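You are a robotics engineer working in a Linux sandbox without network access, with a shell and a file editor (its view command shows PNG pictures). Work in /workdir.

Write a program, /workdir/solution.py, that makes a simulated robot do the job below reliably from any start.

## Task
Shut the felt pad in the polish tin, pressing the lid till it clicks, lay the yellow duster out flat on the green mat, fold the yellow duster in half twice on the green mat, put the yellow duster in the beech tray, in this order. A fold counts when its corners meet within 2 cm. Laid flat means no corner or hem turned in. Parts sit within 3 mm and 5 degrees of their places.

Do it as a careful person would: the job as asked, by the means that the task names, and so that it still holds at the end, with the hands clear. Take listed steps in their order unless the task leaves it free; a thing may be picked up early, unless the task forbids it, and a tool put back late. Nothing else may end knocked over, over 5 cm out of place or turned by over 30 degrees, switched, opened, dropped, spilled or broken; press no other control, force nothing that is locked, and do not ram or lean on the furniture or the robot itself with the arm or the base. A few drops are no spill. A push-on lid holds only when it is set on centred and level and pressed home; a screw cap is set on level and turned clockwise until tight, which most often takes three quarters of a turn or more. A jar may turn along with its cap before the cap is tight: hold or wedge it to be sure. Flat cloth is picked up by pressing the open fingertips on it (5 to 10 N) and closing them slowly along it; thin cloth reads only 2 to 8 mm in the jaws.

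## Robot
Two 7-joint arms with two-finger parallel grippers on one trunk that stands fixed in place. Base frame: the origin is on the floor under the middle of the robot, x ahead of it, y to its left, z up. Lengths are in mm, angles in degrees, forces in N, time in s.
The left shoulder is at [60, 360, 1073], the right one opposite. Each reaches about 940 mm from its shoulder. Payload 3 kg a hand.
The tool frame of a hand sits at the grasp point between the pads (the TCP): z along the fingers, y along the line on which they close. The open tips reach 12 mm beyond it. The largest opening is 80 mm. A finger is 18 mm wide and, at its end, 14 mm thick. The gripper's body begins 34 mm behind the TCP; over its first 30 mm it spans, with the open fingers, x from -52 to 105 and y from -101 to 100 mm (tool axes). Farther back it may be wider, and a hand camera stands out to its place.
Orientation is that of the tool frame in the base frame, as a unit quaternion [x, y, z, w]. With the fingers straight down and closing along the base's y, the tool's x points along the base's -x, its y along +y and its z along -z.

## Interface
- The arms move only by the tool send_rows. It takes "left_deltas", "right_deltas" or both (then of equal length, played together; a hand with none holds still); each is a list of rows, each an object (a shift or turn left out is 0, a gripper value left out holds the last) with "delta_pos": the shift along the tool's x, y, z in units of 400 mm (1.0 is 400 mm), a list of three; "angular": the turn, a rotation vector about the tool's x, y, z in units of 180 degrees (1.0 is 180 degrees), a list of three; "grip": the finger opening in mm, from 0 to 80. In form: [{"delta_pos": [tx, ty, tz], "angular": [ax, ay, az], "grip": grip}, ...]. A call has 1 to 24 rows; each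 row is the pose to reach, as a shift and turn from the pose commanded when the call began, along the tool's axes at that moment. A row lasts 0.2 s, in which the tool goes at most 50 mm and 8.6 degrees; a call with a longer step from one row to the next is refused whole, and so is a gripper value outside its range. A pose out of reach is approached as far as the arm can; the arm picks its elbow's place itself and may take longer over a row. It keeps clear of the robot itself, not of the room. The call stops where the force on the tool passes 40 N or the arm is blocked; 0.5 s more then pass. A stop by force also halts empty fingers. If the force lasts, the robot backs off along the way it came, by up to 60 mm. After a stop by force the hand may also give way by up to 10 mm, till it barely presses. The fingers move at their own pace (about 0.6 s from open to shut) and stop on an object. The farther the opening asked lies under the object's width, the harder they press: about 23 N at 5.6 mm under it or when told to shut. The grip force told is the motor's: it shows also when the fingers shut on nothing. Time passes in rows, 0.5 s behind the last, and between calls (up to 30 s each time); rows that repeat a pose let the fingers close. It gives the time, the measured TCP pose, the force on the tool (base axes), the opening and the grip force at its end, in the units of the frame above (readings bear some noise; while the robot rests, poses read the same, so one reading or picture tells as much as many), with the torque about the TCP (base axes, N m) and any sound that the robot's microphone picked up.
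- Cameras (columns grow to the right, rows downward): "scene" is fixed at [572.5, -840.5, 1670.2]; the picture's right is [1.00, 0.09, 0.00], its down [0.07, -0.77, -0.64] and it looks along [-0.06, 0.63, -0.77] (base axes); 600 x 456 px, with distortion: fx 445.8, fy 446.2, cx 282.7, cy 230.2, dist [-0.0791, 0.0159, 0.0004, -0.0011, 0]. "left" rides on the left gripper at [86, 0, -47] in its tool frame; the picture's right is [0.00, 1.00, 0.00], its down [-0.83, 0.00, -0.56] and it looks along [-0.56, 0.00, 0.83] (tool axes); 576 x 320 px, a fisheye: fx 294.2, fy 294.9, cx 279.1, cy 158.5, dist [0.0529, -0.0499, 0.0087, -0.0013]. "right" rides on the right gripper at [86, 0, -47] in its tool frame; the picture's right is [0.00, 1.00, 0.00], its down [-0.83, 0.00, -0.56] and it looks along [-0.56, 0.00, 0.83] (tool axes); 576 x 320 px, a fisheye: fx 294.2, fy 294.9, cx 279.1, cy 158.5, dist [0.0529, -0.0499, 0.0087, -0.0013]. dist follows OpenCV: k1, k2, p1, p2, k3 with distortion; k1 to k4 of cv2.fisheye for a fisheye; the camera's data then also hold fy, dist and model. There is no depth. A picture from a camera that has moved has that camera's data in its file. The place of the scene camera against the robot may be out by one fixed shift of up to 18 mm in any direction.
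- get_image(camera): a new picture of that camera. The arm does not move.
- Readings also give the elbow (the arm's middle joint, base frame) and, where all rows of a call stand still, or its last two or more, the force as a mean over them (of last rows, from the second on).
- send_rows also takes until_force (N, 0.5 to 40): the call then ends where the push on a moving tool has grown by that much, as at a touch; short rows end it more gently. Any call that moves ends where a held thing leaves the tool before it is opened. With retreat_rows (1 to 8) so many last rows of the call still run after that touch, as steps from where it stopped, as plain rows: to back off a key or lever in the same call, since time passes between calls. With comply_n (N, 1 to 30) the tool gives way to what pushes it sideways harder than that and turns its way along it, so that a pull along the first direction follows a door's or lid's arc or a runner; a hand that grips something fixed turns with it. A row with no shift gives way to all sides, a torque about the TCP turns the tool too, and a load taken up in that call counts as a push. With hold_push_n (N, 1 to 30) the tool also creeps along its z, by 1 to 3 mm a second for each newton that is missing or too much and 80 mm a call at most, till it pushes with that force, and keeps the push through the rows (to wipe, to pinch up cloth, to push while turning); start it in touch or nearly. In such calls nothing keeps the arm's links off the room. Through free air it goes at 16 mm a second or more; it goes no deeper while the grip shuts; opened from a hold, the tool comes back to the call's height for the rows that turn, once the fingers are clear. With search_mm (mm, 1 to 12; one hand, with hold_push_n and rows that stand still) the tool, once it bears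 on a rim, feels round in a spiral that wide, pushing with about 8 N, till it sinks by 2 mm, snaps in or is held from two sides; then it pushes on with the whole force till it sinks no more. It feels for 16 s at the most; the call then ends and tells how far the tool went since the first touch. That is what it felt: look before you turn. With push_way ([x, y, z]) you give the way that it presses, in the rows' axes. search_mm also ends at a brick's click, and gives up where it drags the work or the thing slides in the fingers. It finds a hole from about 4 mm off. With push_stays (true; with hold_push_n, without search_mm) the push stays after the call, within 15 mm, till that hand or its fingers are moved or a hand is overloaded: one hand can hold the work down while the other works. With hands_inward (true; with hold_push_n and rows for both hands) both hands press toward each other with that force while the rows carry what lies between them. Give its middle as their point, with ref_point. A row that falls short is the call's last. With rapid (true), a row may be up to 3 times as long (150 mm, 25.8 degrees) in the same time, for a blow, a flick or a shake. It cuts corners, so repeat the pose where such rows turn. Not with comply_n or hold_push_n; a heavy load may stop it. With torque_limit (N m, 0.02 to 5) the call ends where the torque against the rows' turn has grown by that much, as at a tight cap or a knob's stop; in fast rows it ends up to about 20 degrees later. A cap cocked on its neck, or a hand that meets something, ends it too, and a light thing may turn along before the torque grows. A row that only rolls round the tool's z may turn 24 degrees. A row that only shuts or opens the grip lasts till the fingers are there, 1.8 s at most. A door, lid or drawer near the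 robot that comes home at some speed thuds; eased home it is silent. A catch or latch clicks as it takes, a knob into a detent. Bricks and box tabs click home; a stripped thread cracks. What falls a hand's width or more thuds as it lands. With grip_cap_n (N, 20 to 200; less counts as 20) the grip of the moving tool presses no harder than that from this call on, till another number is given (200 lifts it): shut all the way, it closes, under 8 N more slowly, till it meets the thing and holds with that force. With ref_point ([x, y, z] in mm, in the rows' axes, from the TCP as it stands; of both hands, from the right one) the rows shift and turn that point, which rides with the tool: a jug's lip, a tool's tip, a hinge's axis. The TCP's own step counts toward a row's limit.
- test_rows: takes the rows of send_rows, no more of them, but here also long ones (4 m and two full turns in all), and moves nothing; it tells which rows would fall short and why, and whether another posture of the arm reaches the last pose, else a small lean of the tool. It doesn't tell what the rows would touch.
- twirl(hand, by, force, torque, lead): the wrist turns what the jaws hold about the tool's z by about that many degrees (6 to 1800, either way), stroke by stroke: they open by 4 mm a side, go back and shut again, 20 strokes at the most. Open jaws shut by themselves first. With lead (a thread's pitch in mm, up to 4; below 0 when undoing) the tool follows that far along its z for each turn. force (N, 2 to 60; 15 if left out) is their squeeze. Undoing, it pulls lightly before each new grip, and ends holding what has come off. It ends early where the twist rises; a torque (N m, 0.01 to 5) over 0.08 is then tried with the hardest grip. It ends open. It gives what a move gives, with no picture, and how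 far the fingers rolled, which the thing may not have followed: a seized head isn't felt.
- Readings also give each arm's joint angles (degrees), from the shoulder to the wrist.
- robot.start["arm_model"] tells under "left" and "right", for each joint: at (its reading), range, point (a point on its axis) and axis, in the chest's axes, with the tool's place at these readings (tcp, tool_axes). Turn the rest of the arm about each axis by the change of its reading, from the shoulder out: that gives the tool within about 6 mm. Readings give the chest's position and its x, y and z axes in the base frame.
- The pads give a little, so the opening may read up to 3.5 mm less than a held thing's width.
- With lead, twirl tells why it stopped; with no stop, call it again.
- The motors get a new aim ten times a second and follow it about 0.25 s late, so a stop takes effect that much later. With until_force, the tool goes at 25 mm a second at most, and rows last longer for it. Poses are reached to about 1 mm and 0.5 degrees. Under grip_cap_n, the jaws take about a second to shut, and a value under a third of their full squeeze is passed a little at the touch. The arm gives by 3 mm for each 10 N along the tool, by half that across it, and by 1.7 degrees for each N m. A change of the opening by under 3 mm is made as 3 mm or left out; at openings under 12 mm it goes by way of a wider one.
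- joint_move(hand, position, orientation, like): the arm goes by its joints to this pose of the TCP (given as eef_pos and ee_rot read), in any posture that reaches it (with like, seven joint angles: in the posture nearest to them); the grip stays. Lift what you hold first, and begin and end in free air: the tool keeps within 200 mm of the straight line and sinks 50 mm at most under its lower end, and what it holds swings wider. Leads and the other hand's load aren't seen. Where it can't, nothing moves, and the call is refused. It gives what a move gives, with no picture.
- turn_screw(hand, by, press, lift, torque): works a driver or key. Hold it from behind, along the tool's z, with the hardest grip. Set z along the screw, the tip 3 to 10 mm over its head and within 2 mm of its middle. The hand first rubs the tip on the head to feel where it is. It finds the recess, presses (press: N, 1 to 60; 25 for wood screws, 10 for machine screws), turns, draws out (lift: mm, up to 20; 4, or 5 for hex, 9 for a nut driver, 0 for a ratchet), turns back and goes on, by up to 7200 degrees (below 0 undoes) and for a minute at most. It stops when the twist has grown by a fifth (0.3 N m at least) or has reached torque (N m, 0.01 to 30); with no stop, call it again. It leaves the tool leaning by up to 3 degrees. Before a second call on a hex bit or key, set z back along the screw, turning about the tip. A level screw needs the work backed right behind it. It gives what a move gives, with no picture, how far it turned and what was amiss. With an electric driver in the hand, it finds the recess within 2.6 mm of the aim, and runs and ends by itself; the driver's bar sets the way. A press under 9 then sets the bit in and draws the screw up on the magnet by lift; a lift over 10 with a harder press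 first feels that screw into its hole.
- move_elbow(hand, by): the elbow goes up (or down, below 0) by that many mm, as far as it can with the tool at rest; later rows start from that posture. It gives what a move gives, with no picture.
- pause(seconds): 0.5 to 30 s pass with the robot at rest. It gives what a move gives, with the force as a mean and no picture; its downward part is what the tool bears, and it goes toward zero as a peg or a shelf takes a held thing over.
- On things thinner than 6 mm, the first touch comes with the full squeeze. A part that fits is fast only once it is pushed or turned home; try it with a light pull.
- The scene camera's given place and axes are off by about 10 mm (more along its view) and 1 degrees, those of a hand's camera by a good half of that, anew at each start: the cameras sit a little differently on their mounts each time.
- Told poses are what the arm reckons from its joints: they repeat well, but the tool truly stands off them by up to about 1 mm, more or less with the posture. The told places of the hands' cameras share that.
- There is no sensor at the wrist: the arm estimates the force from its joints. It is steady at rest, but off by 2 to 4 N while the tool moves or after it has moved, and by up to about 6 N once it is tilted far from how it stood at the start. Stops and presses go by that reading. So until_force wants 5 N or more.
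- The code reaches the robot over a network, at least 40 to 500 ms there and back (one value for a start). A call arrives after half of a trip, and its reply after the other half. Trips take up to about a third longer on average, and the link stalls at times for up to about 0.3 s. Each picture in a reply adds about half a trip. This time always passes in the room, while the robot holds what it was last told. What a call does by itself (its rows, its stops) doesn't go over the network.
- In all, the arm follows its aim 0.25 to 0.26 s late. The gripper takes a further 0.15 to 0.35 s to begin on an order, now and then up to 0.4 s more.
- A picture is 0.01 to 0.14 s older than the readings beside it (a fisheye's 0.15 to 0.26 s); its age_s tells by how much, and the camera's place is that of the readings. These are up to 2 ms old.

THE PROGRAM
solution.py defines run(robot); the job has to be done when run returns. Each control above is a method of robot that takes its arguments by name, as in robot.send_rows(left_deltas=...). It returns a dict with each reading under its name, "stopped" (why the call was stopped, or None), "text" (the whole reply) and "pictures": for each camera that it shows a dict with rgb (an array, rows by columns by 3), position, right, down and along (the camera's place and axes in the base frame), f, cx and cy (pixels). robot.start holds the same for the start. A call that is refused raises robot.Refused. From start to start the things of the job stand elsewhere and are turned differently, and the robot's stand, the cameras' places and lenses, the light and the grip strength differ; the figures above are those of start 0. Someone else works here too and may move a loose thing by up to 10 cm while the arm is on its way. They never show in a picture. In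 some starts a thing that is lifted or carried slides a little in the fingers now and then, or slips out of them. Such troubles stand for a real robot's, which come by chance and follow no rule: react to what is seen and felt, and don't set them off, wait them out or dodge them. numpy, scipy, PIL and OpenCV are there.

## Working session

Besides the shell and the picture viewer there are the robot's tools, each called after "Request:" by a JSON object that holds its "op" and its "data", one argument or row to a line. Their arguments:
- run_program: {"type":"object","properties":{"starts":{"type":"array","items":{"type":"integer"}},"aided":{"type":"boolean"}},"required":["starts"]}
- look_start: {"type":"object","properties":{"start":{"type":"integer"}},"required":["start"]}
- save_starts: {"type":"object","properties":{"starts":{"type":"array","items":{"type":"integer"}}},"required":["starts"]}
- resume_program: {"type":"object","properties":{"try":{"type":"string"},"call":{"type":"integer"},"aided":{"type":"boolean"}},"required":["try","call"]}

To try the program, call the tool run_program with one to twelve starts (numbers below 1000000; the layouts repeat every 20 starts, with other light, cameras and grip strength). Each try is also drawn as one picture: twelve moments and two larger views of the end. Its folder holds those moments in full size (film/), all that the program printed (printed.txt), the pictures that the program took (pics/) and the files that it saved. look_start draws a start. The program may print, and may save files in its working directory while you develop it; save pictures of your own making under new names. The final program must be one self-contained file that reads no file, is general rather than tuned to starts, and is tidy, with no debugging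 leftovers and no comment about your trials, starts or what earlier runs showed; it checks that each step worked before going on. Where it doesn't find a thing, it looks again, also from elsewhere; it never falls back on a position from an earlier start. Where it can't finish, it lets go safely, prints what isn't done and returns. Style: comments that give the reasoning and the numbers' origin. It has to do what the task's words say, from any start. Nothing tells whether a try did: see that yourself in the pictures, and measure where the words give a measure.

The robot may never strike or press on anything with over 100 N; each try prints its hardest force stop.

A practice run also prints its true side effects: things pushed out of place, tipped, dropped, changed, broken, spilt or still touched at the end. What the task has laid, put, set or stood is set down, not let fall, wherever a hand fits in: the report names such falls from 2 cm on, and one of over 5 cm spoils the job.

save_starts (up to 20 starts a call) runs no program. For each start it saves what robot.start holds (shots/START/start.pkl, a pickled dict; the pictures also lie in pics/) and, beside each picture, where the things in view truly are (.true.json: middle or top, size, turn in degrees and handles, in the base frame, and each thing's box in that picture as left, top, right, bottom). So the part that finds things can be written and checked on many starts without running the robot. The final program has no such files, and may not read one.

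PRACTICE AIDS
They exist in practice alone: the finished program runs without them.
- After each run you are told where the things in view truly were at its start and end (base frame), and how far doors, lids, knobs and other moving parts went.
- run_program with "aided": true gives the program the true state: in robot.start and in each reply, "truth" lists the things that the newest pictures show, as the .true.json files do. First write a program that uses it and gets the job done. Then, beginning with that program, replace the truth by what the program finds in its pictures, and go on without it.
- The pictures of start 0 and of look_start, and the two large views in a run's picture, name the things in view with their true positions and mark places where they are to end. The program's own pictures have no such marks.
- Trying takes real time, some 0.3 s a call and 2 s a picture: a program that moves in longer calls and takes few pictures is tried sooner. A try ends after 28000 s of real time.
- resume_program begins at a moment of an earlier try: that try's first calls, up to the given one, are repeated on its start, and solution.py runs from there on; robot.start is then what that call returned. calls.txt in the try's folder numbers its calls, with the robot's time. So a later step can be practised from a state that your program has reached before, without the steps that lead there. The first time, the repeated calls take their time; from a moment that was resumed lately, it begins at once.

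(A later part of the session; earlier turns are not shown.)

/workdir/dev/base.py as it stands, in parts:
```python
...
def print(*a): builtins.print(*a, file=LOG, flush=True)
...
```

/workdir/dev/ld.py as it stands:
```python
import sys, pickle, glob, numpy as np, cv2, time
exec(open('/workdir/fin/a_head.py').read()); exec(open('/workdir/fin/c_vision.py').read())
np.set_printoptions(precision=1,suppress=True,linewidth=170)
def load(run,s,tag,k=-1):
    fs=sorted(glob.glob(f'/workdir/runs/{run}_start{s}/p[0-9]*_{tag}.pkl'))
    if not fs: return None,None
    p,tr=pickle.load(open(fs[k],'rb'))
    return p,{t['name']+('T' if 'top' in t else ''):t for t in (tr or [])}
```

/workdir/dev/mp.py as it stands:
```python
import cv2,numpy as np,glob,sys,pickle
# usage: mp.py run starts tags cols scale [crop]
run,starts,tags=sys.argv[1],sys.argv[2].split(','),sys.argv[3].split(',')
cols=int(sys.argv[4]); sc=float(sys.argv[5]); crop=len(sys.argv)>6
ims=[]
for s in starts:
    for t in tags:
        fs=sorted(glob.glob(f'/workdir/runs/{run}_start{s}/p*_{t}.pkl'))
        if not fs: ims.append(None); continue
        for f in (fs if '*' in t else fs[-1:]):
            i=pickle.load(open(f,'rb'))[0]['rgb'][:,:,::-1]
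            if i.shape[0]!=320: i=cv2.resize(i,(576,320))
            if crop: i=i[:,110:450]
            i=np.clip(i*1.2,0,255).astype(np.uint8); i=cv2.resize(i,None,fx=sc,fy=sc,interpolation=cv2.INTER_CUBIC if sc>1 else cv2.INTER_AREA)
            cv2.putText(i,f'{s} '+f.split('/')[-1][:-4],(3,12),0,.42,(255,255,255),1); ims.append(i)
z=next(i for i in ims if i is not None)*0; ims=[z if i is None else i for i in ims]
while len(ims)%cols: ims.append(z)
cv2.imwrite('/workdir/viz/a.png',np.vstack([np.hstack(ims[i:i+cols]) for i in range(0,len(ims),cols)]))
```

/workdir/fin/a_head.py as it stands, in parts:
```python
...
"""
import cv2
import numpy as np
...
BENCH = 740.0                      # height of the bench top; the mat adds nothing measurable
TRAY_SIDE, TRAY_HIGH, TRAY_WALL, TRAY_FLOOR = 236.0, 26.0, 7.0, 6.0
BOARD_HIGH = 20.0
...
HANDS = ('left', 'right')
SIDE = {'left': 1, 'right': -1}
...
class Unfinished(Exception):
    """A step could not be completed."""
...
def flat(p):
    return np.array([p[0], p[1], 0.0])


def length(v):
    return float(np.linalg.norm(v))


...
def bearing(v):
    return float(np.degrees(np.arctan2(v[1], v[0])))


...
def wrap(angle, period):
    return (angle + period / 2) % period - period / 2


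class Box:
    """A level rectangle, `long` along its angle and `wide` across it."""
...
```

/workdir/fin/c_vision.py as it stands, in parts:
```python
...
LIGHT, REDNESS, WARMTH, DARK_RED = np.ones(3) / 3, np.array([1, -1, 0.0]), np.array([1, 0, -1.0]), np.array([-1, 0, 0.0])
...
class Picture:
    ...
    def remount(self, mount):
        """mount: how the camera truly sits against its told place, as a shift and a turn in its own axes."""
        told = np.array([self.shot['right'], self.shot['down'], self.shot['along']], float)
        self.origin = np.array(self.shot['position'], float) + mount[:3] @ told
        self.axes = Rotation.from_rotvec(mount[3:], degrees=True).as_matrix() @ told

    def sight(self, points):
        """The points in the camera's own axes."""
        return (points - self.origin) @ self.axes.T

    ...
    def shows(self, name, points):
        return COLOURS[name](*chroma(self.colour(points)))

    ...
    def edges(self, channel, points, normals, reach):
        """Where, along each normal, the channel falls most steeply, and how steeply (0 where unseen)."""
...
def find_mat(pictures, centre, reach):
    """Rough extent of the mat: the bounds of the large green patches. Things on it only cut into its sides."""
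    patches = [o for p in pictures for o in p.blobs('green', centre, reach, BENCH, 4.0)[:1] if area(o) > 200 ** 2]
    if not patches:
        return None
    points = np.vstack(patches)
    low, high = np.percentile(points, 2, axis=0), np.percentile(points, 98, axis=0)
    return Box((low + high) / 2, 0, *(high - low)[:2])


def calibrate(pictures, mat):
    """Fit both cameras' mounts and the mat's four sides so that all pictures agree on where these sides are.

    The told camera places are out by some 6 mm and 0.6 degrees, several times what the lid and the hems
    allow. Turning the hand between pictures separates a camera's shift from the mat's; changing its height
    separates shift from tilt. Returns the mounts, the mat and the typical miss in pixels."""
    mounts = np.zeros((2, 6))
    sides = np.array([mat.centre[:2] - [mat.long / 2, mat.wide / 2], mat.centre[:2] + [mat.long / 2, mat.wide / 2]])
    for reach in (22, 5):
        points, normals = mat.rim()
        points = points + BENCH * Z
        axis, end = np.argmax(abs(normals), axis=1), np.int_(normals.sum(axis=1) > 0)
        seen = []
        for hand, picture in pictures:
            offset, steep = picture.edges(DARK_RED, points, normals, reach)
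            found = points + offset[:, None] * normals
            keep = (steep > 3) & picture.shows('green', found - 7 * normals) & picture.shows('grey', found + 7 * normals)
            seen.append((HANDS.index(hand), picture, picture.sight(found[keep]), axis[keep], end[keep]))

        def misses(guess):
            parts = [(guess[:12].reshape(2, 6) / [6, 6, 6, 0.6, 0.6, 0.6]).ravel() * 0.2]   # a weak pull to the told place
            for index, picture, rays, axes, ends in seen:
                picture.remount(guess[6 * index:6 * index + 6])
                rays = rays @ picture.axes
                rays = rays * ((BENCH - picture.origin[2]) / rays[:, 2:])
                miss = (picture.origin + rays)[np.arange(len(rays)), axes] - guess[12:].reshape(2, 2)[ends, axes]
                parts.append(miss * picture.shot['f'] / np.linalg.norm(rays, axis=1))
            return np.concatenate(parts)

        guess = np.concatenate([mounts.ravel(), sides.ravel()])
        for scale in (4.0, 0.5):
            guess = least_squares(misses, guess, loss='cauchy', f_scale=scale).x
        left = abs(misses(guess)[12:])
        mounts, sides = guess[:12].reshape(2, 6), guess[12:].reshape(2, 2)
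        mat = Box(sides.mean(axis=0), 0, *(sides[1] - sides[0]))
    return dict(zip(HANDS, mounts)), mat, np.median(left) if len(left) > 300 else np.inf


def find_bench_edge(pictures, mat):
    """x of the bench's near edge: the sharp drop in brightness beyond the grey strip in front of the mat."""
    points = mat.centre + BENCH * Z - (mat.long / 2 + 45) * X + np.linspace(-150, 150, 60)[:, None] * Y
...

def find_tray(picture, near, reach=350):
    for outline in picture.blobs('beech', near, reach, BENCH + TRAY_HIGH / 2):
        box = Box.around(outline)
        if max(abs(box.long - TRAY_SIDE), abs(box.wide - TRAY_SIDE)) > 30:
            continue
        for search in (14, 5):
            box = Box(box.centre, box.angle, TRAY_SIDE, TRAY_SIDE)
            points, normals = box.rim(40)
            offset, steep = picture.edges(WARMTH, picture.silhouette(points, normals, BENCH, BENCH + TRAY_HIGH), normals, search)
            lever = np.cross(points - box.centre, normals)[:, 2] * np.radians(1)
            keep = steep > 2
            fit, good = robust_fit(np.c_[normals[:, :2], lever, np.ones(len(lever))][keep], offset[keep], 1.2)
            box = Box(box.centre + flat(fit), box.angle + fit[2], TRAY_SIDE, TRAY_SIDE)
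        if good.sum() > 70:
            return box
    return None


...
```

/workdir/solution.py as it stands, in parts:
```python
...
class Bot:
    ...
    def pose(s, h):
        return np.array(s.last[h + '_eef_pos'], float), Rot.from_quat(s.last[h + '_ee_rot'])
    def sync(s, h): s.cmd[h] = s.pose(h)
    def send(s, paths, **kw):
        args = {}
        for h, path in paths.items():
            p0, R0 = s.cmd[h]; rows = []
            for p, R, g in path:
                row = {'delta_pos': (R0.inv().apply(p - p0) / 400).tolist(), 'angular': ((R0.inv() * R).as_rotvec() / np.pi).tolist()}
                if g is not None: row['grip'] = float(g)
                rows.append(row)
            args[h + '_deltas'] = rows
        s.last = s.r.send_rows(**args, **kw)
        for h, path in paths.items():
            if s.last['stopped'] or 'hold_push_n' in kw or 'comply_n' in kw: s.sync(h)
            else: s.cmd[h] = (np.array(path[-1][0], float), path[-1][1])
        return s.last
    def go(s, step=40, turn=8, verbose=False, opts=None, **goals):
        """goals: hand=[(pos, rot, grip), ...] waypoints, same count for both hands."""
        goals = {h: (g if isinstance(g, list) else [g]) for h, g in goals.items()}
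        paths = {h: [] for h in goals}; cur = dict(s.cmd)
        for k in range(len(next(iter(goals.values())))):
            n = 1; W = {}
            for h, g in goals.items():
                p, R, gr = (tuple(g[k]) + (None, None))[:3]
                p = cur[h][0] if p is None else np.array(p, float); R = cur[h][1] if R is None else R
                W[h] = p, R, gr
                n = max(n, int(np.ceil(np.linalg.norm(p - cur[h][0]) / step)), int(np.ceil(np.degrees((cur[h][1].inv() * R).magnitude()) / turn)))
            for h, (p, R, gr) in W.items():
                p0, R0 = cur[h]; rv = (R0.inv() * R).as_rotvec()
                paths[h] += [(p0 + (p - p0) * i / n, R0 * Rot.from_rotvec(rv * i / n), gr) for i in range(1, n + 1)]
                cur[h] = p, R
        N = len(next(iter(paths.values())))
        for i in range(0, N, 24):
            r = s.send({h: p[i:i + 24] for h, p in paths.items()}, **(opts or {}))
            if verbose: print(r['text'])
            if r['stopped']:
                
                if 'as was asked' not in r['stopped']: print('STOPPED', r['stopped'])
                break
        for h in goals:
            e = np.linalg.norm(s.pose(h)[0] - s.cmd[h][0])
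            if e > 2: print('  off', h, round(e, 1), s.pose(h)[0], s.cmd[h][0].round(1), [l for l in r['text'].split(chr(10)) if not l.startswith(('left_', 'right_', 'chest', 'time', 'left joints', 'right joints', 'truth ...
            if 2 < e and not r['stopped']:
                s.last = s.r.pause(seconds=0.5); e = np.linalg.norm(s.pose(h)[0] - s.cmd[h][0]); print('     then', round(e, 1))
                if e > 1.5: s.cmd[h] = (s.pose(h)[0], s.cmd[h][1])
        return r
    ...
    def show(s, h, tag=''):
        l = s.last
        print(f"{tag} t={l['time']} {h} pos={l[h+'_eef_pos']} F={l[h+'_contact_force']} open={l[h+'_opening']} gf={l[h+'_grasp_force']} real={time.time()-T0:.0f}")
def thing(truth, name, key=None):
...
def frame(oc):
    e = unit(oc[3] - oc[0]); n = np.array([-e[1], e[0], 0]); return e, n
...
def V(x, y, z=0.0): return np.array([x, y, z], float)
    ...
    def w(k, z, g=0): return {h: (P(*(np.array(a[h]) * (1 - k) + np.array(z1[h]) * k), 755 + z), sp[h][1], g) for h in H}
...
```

View /workdir/viz/a.png

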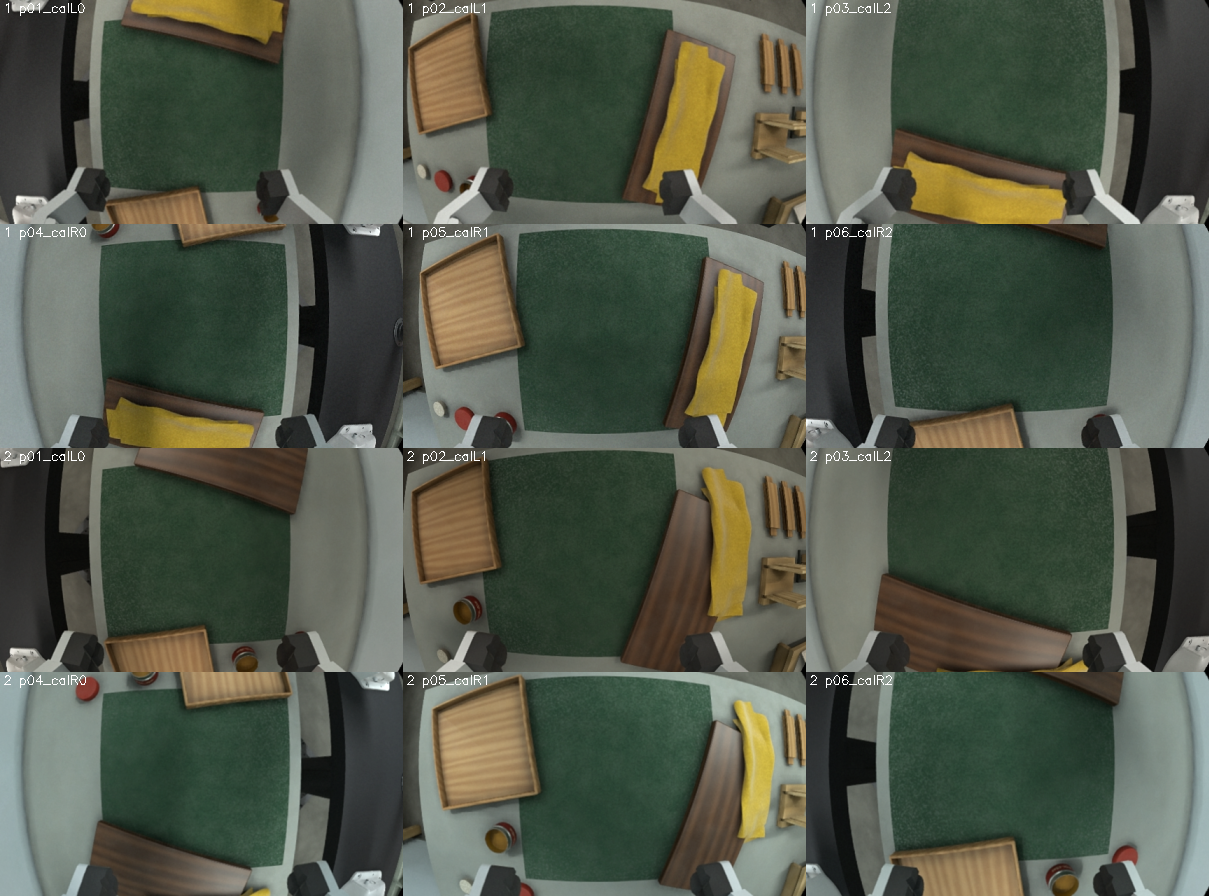

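```bash
cd /workdir && cat > /tmp/l.py <<'E'
exec(open('dev/ld.py').read())
for s in [4,2,14,15,6,9,17,3,13,16,19,0]:
    last={}
    for f in sorted(glob.glob(f'runs/010_start{s}/p[0-9]*.pkl')):
        p,tr=pickle.load(open(f,'rb')); tag=f.split('/')[-1][:-4]
        for t in tr:
            if t['name'] in('polish tin','felt pad','red tin lid'):
                c=np.array(t['centre'])
                if t['name'] in last and np.linalg.norm(c-last[t['name']][0])>4 and c[2]<765 and int(tag[1:3])<14: print(s,t['name'],last[t['name']],'->',c,tag,'cam',np.array(p['position']))
                last[t['name']]=c,tag
E
python /tmp/l.py; python dev/mp.py 010 2,16 tinA,pad,padover,padin,lid,lidover,shut,tinB 4 .8 c
```

```text
4 polish tin (array([ 816., -485.,  760.]), 'p11_lidover') -> [ 812. -447.  760.] p12_shut cam [ 731.1 -499.3  891.8]
6 polish tin (array([ 787., -346.,  760.]), 'p02_surveyR') -> [ 781. -331.  761.] p03_tinA cam [ 744.7 -270.4  888.1]
6 polish tin (array([ 781., -331.,  761.]), 'p03_tinA') -> [ 754. -264.  760.] p04_tinA cam [ 738.7 -255.7  887.8]
9 polish tin (array([ 825., -203.,  760.]), 'p11_lidover') -> [ 821. -219.  760.] p12_shut cam [ 740.8 -210.1  885.9]
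17 red tin lid (array([ 818., -100.,  770.]), 'p12_shut') -> [ 824. -138.  748.] p13_tray cam [ 491.6 -143.8 1110.2]
3 red tin lid (array([ 732., -544.,  748.]), 'p08_padin') -> [ 780. -534.  748.] p09_lid cam [ 646.5 -544.1  861.7]
3 red tin lid (array([ 780., -534.,  748.]), 'p09_lid') -> [ 823. -525.  748.] p10_lid cam [ 694.4 -534.1  863. ]
3 polish tin (array([ 797., -227.,  760.]), 'p12_lidover') -> [ 801. -218.  760.] p13_shut cam [ 709.3 -227.   872.8]
13 polish tin (array([ 580., -451.,  760.]), 'p11_lidover') -> [ 577. -474.  760.] p12_shut cam [ 494.4 -451.2  891. ]
16 red tin lid (array([ 673., -340.,  748.]), 'p09_lid') -> [ 750. -328.  748.] p10_lidheld cam [ 587.3 -340.5  886.4]
16 polish tin (array([ 648., -216.,  760.]), 'p11_lidover') -> [ 654. -198.  760.] p12_shut cam [ 560.7 -217.9  888.1]
```

View /workdir/viz/a.png

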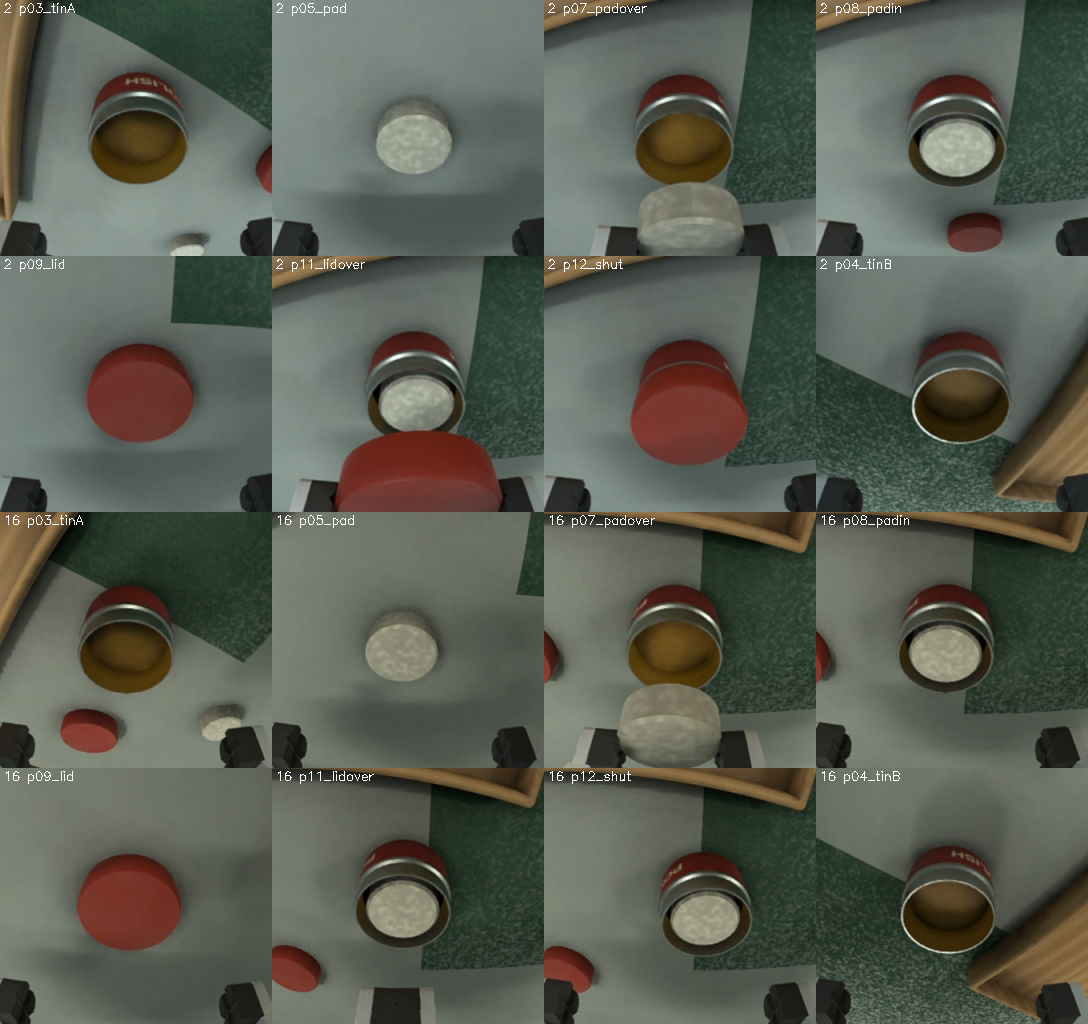

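```bash
cd /workdir && for s in 4 2 14 15 6 9 17 3 13 16 19 0; do echo "== $s $(grep -h '^lid' runs/010_start$s/printed.txt | cut -c1-150)"; grep -hE "^(lidgrip|lidtouch|lidpress)" runs/010_start$s/log.txt | cut -c1-110; done
```

```text
== 4 lid (0, 0) False [689.0, -585.0, 748.0] 0 [816.0, -485.0, 760.0] False
lidgrip t=44.2 right pos=[717.1, -681.6, 772.2] F=[0.4, -0.6, 0.3] open=0.0 gf=31.1 real=93
lidtouch t=51.3 right pos=[825.5, -562.1, 791.9] F=[0.6, -0.6, 0.7] open=0.0 gf=30.5 real=110
lidpress t=53.5 right pos=[825.6, -562.2, 752.1] F=[-0.1, -0.5, 2.5] open=0.2 gf=0.1 real=113
== 2 lid (1, 0) False [650.0, -237.0, 778.0] 0 [650.0, -237.0, 760.0] False
lidgrip t=48.1 right pos=[789.0, -214.1, 755.7] F=[-0.4, -0.5, 1.4] open=57.1 gf=39.0 real=107
lidtouch t=56.5 right pos=[649.1, -237.7, 786.9] F=[-1.6, -1.7, 0.9] open=57.1 gf=39.3 real=134
lidpress t=59.3 right pos=[650.7, -237.4, 784.7] F=[-7.6, -3.1, 26.4] open=57.1 gf=38.7 real=142
== 14 lid (2, 0) False [740.0, -305.0, 778.0] 0 [740.0, -305.0, 760.0] False
lidgrip t=41.8 right pos=[793.1, -419.4, 756.2] F=[-0.4, -1.0, 0.3] open=58.1 gf=28.1 real=107
lidtouch t=49.2 right pos=[739.9, -305.0, 787.3] F=[-0.6, -1.4, 0.5] open=58.1 gf=28.2 real=133
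lidpress t=51.9 right pos=[742.6, -305.0, 781.4] F=[-8.1, -1.7, 27.1] open=58.1 gf=27.8 real=142
== 15 lid (0, 0) True [742.0, -420.0, 779.0] 0 [742.0, -420.0, 760.0] False
lidgrip t=39.0 right pos=[744.6, -298.3, 755.3] F=[-0.6, -1.0, 0.7] open=58.1 gf=23.5 real=104
lidtouch t=46.0 right pos=[741.4, -420.2, 786.2] F=[0.0, -0.8, 1.3] open=58.1 gf=23.9 real=128
lidpress t=63.2 right pos=[742.0, -420.1, 784.9] F=[-1.8, -0.9, 9.4] open=57.8 gf=23.5 real=183
== 6 lid (1.5, 0) True [754.0, -268.0, 778.0] 0 [754.0, -268.0, 761.0] False
lidgrip t=41.6 right pos=[544.0, -532.3, 755.5] F=[0.0, 0.3, 1.5] open=57.6 gf=37.2 real=108
lidtouch t=48.4 right pos=[755.7, -264.1, 796.1] F=[0.6, 0.1, 0.1] open=57.0 gf=35.3 real=134
lidpress t=56.0 right pos=[753.9, -267.9, 785.2] F=[-1.5, -0.6, 4.3] open=57.0 gf=35.0 real=163
== 9 lid (3, 0) True [808.0, -505.0, 748.0] 0 [821.0, -213.0, 763.0] False
lidgrip t=46.0 right pos=[812.3, -491.5, 780.9] F=[0.3, -0.5, 1.2] open=0.0 gf=21.0 real=102
lidtouch t=54.6 right pos=[808.8, -188.8, 800.0] F=[-0.4, -1.6, -0.4] open=0.0 gf=20.5 real=122
lidpress t=72.3 right pos=[809.7, -188.6, 792.8] F=[-2.5, -3.1, 10.2] open=0.0 gf=20.4 real=163
== 17 lid (0, 0) False [814.0, -65.0, 788.0] 1 [815.0, -56.0, 760.0] False
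lidgrip t=41.4 right pos=[667.8, -365.9, 764.8] F=[1.0, -0.5, 0.7] open=56.0 gf=37.9 real=91
lidtouch t=48.3 right pos=[807.6, -65.1, 805.4] F=[0.8, 0.5, 0.9] open=56.0 gf=37.9 real=110
lidpress t=49.4 right pos=[809.5, -64.6, 804.5] F=[-3.5, -2.1, 17.1] open=56.0 gf=38.1 real=113
== 3 lid (1, 0) False [800.0, -227.0, 778.0] 0 [800.0, -227.0, 760.0] False
lidgrip t=41.1 right pos=[823.8, -525.5, 756.6] F=[0.3, 1.8, 0.9] open=57.6 gf=35.8 real=97
lidtouch t=48.2 right pos=[798.4, -227.6, 787.5] F=[-0.4, 0.9, 2.1] open=57.6 gf=36.1 real=119
lidpress t=50.8 right pos=[802.4, -227.1, 781.7] F=[-8.2, 0.6, 27.8] open=57.3 gf=34.2 real=127
== 13 lid (2, 0) False [877.0, -367.0, 748.0] 0 [581.0, -451.0, 760.0] False
lidgrip t=40.0 right pos=[867.1, -368.7, 801.5] F=[-0.4, 0.6, -1.7] open=0.0 gf=28.2 real=103
lidtouch t=49.3 right pos=[572.3, -452.5, 816.2] F=[1.3, 0.2, 0.7] open=0.0 gf=28.0 real=126
lidpress t=51.9 right pos=[573.5, -452.7, 791.1] F=[-9.9, 2.4, 28.8] open=0.0 gf=28.2 real=131
== 16 lid (0, 0) True [750.0, -328.0, 748.0] 0 [650.0, -214.0, 760.0] False
lidgrip t=40.0 right pos=[674.7, -339.9, 755.1] F=[-0.2, 2.2, -1.1] open=0.0 gf=31.0 real=100
lidtouch t=46.5 right pos=[649.8, -215.8, 791.1] F=[-0.9, 0.3, 0.1] open=0.0 gf=30.7 real=117
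lidpress t=63.8 right pos=[650.7, -214.8, 791.0] F=[-1.1, 2.8, 5.2] open=0.0 gf=30.9 real=161
== 19 lid (1.5, 0) True [764.0, -145.0, 779.0] 0 [764.0, -146.0, 760.0] False
lidgrip t=39.6 right pos=[609.6, -364.8, 753.8] F=[0.7, 0.7, 0.6] open=57.0 gf=37.2 real=96
lidtouch t=46.9 right pos=[764.0, -146.1, 784.9] F=[1.1, 0.7, 0.6] open=57.0 gf=36.9 real=123
lidpress t=64.1 right pos=[764.7, -145.7, 784.8] F=[-1.7, -1.0, 8.9] open=57.0 gf=37.3 real=180
== 0 lid (3, 0) True [833.0, -361.0, 778.0] 0 [833.0, -361.0, 760.0] False
lidgrip t=56.7 right pos=[706.5, -503.2, 755.7] F=[-1.3, 0.4, -0.1] open=58.2 gf=23.0 real=116
lidtouch t=66.5 right pos=[831.5, -361.1, 790.0] F=[-1.5, 0.7, 2.3] open=58.2 gf=23.0 real=144
lidpress t=70.1 right pos=[832.7, -361.3, 781.1] F=[-1.4, 1.2, 5.2] open=58.2 gf=22.4 real=155
```

```bash
cd /workdir && grep -hE "^(press|retouch|glide|touch|pinch|spread|stretched) " runs/022_start1/log.txt runs/022_start16/log.txt | cut -c1-120 | awk '{print $1,$3,$6,$9,$10}' | tr '\n' ';' ; python - <<'E'
import re
s=open('/workdir/fin/c_vision.py').read()
a=s.index('def calibrate('); b=s.index('def find_tray(')
s=s[:a]+'''def calibrate(pictures, mat):
    """Fit both cameras' mounts and the mat's place so that all pictures agree on where the mat's sides are.

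    The told camera places are out by some 6 mm and 0.6 degrees, several times what the lid and the hems
    allow. Turning the hand between pictures separates a camera's shift from the mat's; changing its height
    separates shift from tilt. Returns the mounts, the mat and the typical miss in pixels."""
    guess = np.concatenate([np.zeros(12), mat.centre[:2]])
    for reach in (24, 5):
        points, normals = mat.rim()
        seen = []
        for hand, picture in pictures:
            offset, steep = picture.edges(DARK_RED, points + BENCH * Z, normals, reach)
            found = points + BENCH * Z + offset[:, None] * normals
            keep = (steep > 3) & picture.shows('green', found - 7 * normals) & picture.shows('grey', found + 7 * normals)
            seen.append((HANDS.index(hand), picture, picture.sight(found[keep]), normals[keep], points[keep] - mat.centre))

        def misses(trial):
            parts = [0.2 * trial[:12] / np.tile([6, 6, 6, 0.6, 0.6, 0.6], 2)]     # a weak pull to the told places
            for index, picture, rays, outward, rim in seen:
                picture.remount(trial[6 * index:6 * index + 6])
                rays = rays @ picture.axes
                rays = rays * ((BENCH - picture.origin[2]) / rays[:, 2:])
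                miss = np.sum((picture.origin + rays - flat(trial[12:]) - rim) * outward, axis=1)
                parts.append(miss * picture.shot['f'] / np.linalg.norm(rays, axis=1))
            return np.concatenate(parts)

        for scale in (4.0, 0.5):
            guess = least_squares(misses, guess, loss='cauchy', f_scale=scale).x
        left = abs(misses(guess)[12:])
        mat = Box(guess[12:], 0, *MAT)
    return dict(zip(HANDS, guess[:12].reshape(2, 6))), mat, np.median(left) if len(left) > 300 else np.inf


def find_bench_edge(pictures, mat):
    """x of the bench's near edge: the drop in brightness beyond the grey strip in front of the mat."""
    points = mat.centre + BENCH * Z - (mat.long / 2 + 28) * X + np.linspace(-200, 200, 80)[:, None] * Y
    found = []
    for picture in pictures:
        offset, steep = picture.edges(LIGHT, points, np.tile(-X, (len(points), 1)), 18)
        edge = points - offset[:, None] * X
        found += list(edge[(steep > 4) & picture.shows('grey', edge + 7 * X), 0])
    return float(np.median(found)) if len(found) > 20 else None


'''+s[b:]
s=s.replace("return Box((low + high) / 2, 0, *(high - low)[:2])","return Box((low + high) / 2, 0, *MAT)")
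open('/workdir/fin/c_vision.py','w').write(s)
s=open('/workdir/fin/a_head.py').read()
s=s.replace("TRAY_SIDE, TRAY_HIGH,","MAT = 420.0, 400.0                 # along x and along y\nTRAY_SIDE, TRAY_HIGH,",1)
open('/workdir/fin/a_head.py','w').write(s)
E
python dev/t1.py
```

```text
press [2.41750958 ]  ;press left 775.8] 1.7] open=79.9;glide left 773.8] 0.9] open=79.9;retouch left 757.1] 1.9] open=79.9;glide left 755.5] 2.5] open=79.9;glide left 755.0] 4.7] open=79.9;press left 755.5] -0.5] open=79.9;glide left 755.5] 3.4] open=79.9;glide left 755.2] 4.4] open=79.9;touch left 755.8] 0.5] open=38.2;touch right 755.6] 1.1] open=37.8;pinch left 755.3] 6.4] open=2.5;pinch right 755.2] 7.5] open=2.5;touch left 755.4] 3.3] open=2.5;touch right 755.5] 2.2] open=2.2;spread left 755.2] 5.9] open=46.1;spread right 754.8] 4.6] open=45.7;touch left 755.0] 1.9] open=0.0;touch right 754.3] 1.3] open=0.0;stretched left 754.9] 5.3] open=0.0;stretched right 753.9] 4.2] open=0.0;touch left 754.2] -0.5] open=0.0;touch right 754.4] -0.9] open=0.0;stretched left 753.9] 6.0] open=0.0;stretched right 753.9] 3.8] open=0.0;touch left 754.2] 0.0] open=44.3;touch right 754.4] 0.2] open=44.3;pinch left 753.6] 7.9] open=2.5;pinch right 753.9] 6.4] open=2.2;press left 754.4] 1.8] open=79.9;glide left 754.4] 6.8] open=79.9;press left 754.4] 0.3] open=79.9;glide left 754.3] 6.3] open=79.9;press right 756.5] 1.5] open=59.8;glide right 755.9] 8.1] open=59.8;press [20.06699711 ]  ;press left 775.5] 3.6] open=80.1;glide left 774.0] 1.0] open=80.1;retouch left 756.2] 2.3] open=80.1;glide left 755.5] 3.4] open=80.1;glide left 755.3] 4.0] open=80.1;press left 755.6] 1.1] open=80.1;glide left 755.6] 4.1] open=80.1;glide left 755.4] 4.8] open=80.1;touch left 756.1] 1.5] open=37.7;touch right 755.7] -0.8] open=37.7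;pinch left 755.2] 7.1] open=2.6;pinch right 755.4] 6.0] open=2.3;touch left 754.3] 2.4] open=2.6;touch right 754.2] 0.6] open=2.1;spread left 754.0] 5.6] open=45.5;spread right 753.7] 5.0] open=45.5;touch left 754.7] 0.4] open=0.0;touch right 754.2] 0.2] open=0.0;stretched left 754.1] 3.9] open=0.0;stretched right 753.7] 4.7] open=0.0;touch left 754.5] 0.8] open=0.0;touch right 754.1] -0.5] open=0.0;stretched left 754.1] 3.1] open=0.0;stretched right 753.7] 2.6] open=0.0;touch left 754.4] 0.6] open=43.9;touch right 753.8] -0.9] open=34.8;pinch left 754.0] 6.4] open=2.3;pinch right 753.7] 6.3] open=2.1;press left 754.7] 1.7] open=80.1;glide left 754.5] 5.8] open=80.1;press left 754.7] 1.9] open=80.1;glide left 754.4] 5.7] open=79.8;press right 756.5] 0.3] open=59.5;glide right 756.2] 4.6] open=59.8;1 rough [ 4. -4.] 420.0 400.0 fit [-0.7 -0.3] 420.0 400.0 0.32 edge -240.4 L [ 4.4  3.4 -3.7  0.1 -0.3  0.2] R [-5.  -4.5 12.3  0.2 -1.  -0. ] flat [-2.  1.] tray (array([-0.2, -0.3]), 0.6) 0.4
10 rough [-4. -8.] 420.0 400.0 fit [-0.9 -0.1] 420.0 400.0 0.1 edge -240.5 L [  2.4   0.  -10.7   0.3  -0.3  -0.4] R [0.1 0.2 1.8 0.  0.3 0.1] flat [-1.5  0. ] tray (array([-1.8,  0.3]), 0.1) 0.2
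15 rough [ -2. -12.] 420.0 400.0 fit [-0.  -0.2] 420.0 400.0 0.25 edge -239.6 L [ 1.6  1.2  5.7 -0.2  0.4  0.2] R [-5.6  0.9  9.7  0.1 -0.2  0.3] flat [1.5 0.5] tray (array([ 0.2, -0.6]), -0.2) 0.2
6 rough [4. 0.] 420.0 400.0 fit [-0.1  0.9] 420.0 400.0 0.12 edge -239.8 L [  1.    3.3 -13.6  -0.2  -0.2  -0.3] R [ 3.   3.  -2.2 -0.4 -0.   0.1] flat [0. 0.] tray (array([-1.7,  1. ]), 0.3) 0.2
2 rough [-2.  2.] 420.0 400.0 fit [-0.4 -0.7] 420.0 400.0 0.13 edge -239.7 L [ 4.7  2.3 17.2 -0.1  0.4 -0.4] R [-3.4 -2.3 14.3 -0.  -0.6 -0.1] flat [-1.  -1.5] tray (array([-1.5, -0.7]), 0.2) 0.2
16 rough [2. 4.] 420.0 400.0 fit [-0.3 -0.8] 420.0 400.0 0.18 edge -239.8 L [-0.2  0.6  6.1 -0.1  0.1 -0.4] R [ 6.9 -0.8  8.9 -0.3  0.5  0.4] flat [-1. -2.] tray (array([-1. ,  0.2]), -0.2) 0.2
19 rough [4. 2.] 420.0 400.0 fit [0.4 0.4] 420.0 400.0 0.25 edge -239.1 L [-6.1 -1.7  1.4 -0.  -0.4  0.2] R [-10.9 -11.7   4.1   0.5  -1.7  -0.3] flat [-0.5  1. ] tray (array([ 3.1, -2.3]), 0.4) 0.3
12 rough [ 0. -6.] 420.0 400.0 fit [-0.5  0.3] 420.0 400.0 0.2 edge -239.9 L [ 1.4  5.   1.7 -0.1  0.1 -0.2] R [-3.4  6.6 -2.1 -0.  -0.6 -0. ] flat [-1.5 -0.5] tray (array([-0.5,  1.1]), -0.1) 0.2
```

```bash
cd /workdir && cat > fin/b_robot.py <<'E'
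# ---------------------------------------------------------------- the arms

DOWN = Rotation.from_quat([0, 1, 0, 0])


class Aim(NamedTuple):
    """A pose of a hand, and the opening to have there (None keeps it).

    At yaw 0 the camera is on the robot's side of the fingers. A positive pitch swings the fingers
    toward the camera's side; roll swings them along the line on which they close."""
    at: np.ndarray
    yaw: float
    roll: float = 0.0
    pitch: float = 0.0
    grip: float = None

    def turn(self):
        return Rotation.from_euler('ZXY', self[1:4], degrees=True) * DOWN

    def shifted(self, by):
        return self._replace(at=self.at + by)

    def toward(self, other, share):
        return Aim(*(a + (b - a) * share for a, b in zip(self[:4], other[:4])), other.grip)


def shoulder(hand):
    return np.array([60.0, 360.0 * SIDE[hand], 1073.0])


def spare_reach(hand, aim):
    """How far the arm is from being stretched out. The wrist lies 207 behind the TCP and 88 toward the
    shoulder, and gets 712 from the shoulder."""
    along = aim.turn().apply(Z)
    out = aim.at - shoulder(hand)
    out -= along * (out @ along)
    return 712 - length(aim.at - 207 * along - 88 * out / length(out) - shoulder(hand))


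class Arms:
    """Moves in the base frame. Every call starts from the measured pose, so no error is carried along."""

    def __init__(self, robot):
        self.robot, self.state = robot, robot.start

    def pose(self, hand):
        at = np.array(self.state[hand + '_eef_pos'], float)
        yaw, roll, pitch = (Rotation.from_quat(self.state[hand + '_ee_rot']) * DOWN.inv()).as_euler('ZXY', degrees=True)
        middle = bearing(at - shoulder(hand)) - 45 * SIDE[hand]      # the middle of the last joint's range
        return Aim(at, middle + wrap(yaw - middle, 360), roll, pitch)

    def opening(self, hand):
        return self.state[hand + '_opening']

    def play(self, rows, **options):
        """One call; each row maps hands to aims. Returns whether it ended at a touch that was asked for."""
        for hand in rows[0]:
            start = self.pose(hand)
            back = start.turn().inv()
            options[hand + '_deltas'] = [
                {'delta_pos': list(back.apply(aim.at - start.at) / 400),
                 'angular': list((back * aim.turn()).as_rotvec() / np.pi),
                 **({} if aim.grip is None else {'grip': float(aim.grip)})} for aim in (row[hand] for row in rows)]
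        self.state = self.robot.send_rows(**options)
        stopped = self.state['stopped']
        if stopped and 'as was asked' not in stopped:
            raise Unfinished(f'a move was stopped ({stopped})')
        return bool(stopped)

    def rows(self, stages, step, turn):
        """Straight lines through the stages, in rows of at most `step` mm and `turn` degrees."""
        rows, last = [], {hand: self.pose(hand) for hand in stages[0]}
        for stage in stages:
            count = int(np.ceil(max(max(length(aim.at - last[hand].at) / step,
                                        length(np.subtract(aim[1:4], last[hand][1:4])) / turn, 1)
                                    for hand, aim in stage.items())))
            rows += [{hand: last[hand].toward(aim, (i + 1) / count) for hand, aim in stage.items()} for i in range(count)]
            last = stage
        return rows

    def miss(self, stage):
        return max(length(aim.at - self.pose(hand).at) for hand, aim in stage.items())

    def move(self, *stages, step=40.0, turn=7.5, within=3.0):
        """Through free air, to within so many mm of the last stage."""
        rows = self.rows(stages, step, turn)
        while rows:
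            # An arm that lags or fell short at the end of a call first catches up with its line.
            rows = self.rows(rows[:1], 45.0, 8.0) + rows[1:]
            self.play(rows[:24])
            rows = rows[24:]
        for _ in range(2):
            if self.miss(stages[-1]) > within:
                self.play(self.rows(stages[-1:], 20.0, 4.0)[:24])
        if self.miss(stages[-1]) > within + 6:
            raise Unfinished('a place is out of reach')

    def feel(self, stage, force=7):
        """Slowly toward the stage; returns whether something was touched on the way."""
        return self.play(self.rows([stage], 4.0, 4.0), until_force=force)

    def grip(self, hands, opening, cap=40):
        self.state = self.robot.send_rows(**{hand + '_deltas': [{'grip': opening}] for hand in hands}, grip_cap_n=cap)

    def lift(self, hands, by):
        self.move({hand: self.pose(hand).shifted(by * Z) for hand in hands})

    def shot(self, hand):
        """The fisheyes' pictures are a quarter of a second old, so the arm first comes to rest."""
        self.robot.pause(seconds=0.5)
        self.state = self.robot.get_image(camera=hand)
        return self.state['pictures'][hand]


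E
sed -i 's/^import cv2$/from typing import NamedTuple\n\nimport cv2/' fin/a_head.py
cat > dev/shim.py <<'E'

# ---- development shim: records pictures, truth and calls
import pickle, builtins, sys, traceback
_LOG = open('log.txt', 'w')
def log(*a): builtins.print(*a, file=_LOG, flush=True)
np.set_printoptions(precision=1, suppress=True, linewidth=170)
def _where():
    fs = [f for f in traceback.extract_stack()[:-2] if f.filename.endswith('solution.py') or 'solution' in f.filename]
    return [f.name for f in fs if f.name not in ('run', '_run', 'shot', 'look', 'play', 'move', 'feel', 'grip', 'lift', 'call', '<module>', 'attempt', '<lambda>', '<listcomp>', '<dictcomp>')]
class Spy:
    def __init__(s, r): s.r, s.start, s.Refused, s.n, s.k, s.truth = r, r.start, r.Refused, 0, 0, {}; s.note(r.start)
    def note(s, out):
        for t in out.get('truth') or []: s.truth[t['name'] + ('T' if 'top' in t else '')] = t
    def __getattr__(s, name):
        def call(**kw):
            out = getattr(s.r, name)(**kw); s.k += 1; s.note(out); w = _where()
            if name == 'get_image':
                s.n += 1; tag = '-'.join(w[-2:]) or 'x'
                pickle.dump((out['pictures'][kw['camera']], out.get('truth')), open(f'p{s.n:02d}_{tag}.pkl', 'wb'))
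                d = s.truth.get('yellow duster')
                log(f'#{s.k} PIC p{s.n:02d}_{tag}', kw['camera'], d and (np.int_(d['own_corners']).tolist(), d['lies_open'], d['top_z']))
            elif name == 'send_rows':
                hs = [h for h in HANDS if h + '_deltas' in kw]
                log(f"#{s.k} t={out['time']} {'/'.join(w[-2:])} n={len(kw[hs[0] + '_deltas'])}", {k: v for k, v in kw.items() if 'deltas' not in k} or '',
                    *[f"{h[0]} {out[h + '_eef_pos']} F{np.int_(np.round(out[h + '_contact_force'])).tolist()} o{out[h + '_opening']}" for h in hs],
                    out['stopped'] or '', out.get('heard') or '', [l[:150] for l in out['text'].split('\n') if 'reach' in l or 'short' in l] or '')
            return out
        return call
_run = run
def run(robot):
    global SPY
    SPY = Spy(robot); _run(SPY)
E
cat > dev/e17.py <<'E'
def run(robot):
    a = Arms(robot); V = lambda *x: np.array(x, float)
    a.move({'left': Aim(V(560, 230, 1130), 0, pitch=30, grip=80), 'right': Aim(V(620, -330, 1130), 0, pitch=30, grip=80)})
    for h in HANDS: a.shot(h)
    m = flat(robot.truth['green matT']['top'])
    def both(dx, z, yaw, pitch, dy=190):
        a.move({h: Aim(V(m[0] + dx, m[1] * .5 + SIDE[h] * dy, z), yaw * SIDE[h], pitch=pitch) for h in HANDS})
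        for h in HANDS: a.shot(h)
    # one hand at a time over the mat
    for h, o in (HANDS, HANDS[::-1]):
        s = SIDE[h]
        a.move({o: Aim(V(500, m[1] - s * 430, 1080), 0)})
        for dx, dy, z, yaw, pitch in ((0, 0, 1110, -90, 20), (-150, -40 * s, 900, -90, 10), (-130, -40 * s, 900, 0, 20), (170, -40 * s, 900, 0, 20), (0, 0, 1040, 80, 20)):
            try:
                a.move({h: Aim(m + V(dx, dy * s, z), yaw * s, pitch=pitch)}); a.shot(h)
            except Unfinished as e: print(h, dx, z, yaw, e); a.shot(h)
        a.move({h: Aim(V(500, m[1] + s * 430, 1080), 0)})
    T = robot.truth
    for n, top in (('polish tin', 781), ('felt pad', 757), ('red tin lid', 756)):
        for k, da in enumerate((60, 180)):
            c = flat(T[n]['centre']); az = bearing(c - shoulder('right')); r = length(flat(c - shoulder('right')))
            lean = 0 if r < 770 else 20
            aim = Aim(c + Z * (top + 65), az + (da if not lean else 150 + 40 * k), pitch=lean)
            try: a.move({'right': aim._replace(at=c + Z * 900)}, {'right': aim})
            except Unfinished as e: print(n, e)
            print(n, lean, round(spare_reach('right', aim)), round(a.miss({'right': aim}), 1))
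            a.shot('right')
E
cat dev/mk.sh; sh dev/mk.sh fin/a_head.py fin/b_robot.py fin/c_vision.py dev/e17.py dev/shim.py && python -c "import solution"; rm -f log.txt
```

```text
#!/bin/bash
cd /workdir; cat "$@" > solution.py; python3 -m py_compile solution.py
```

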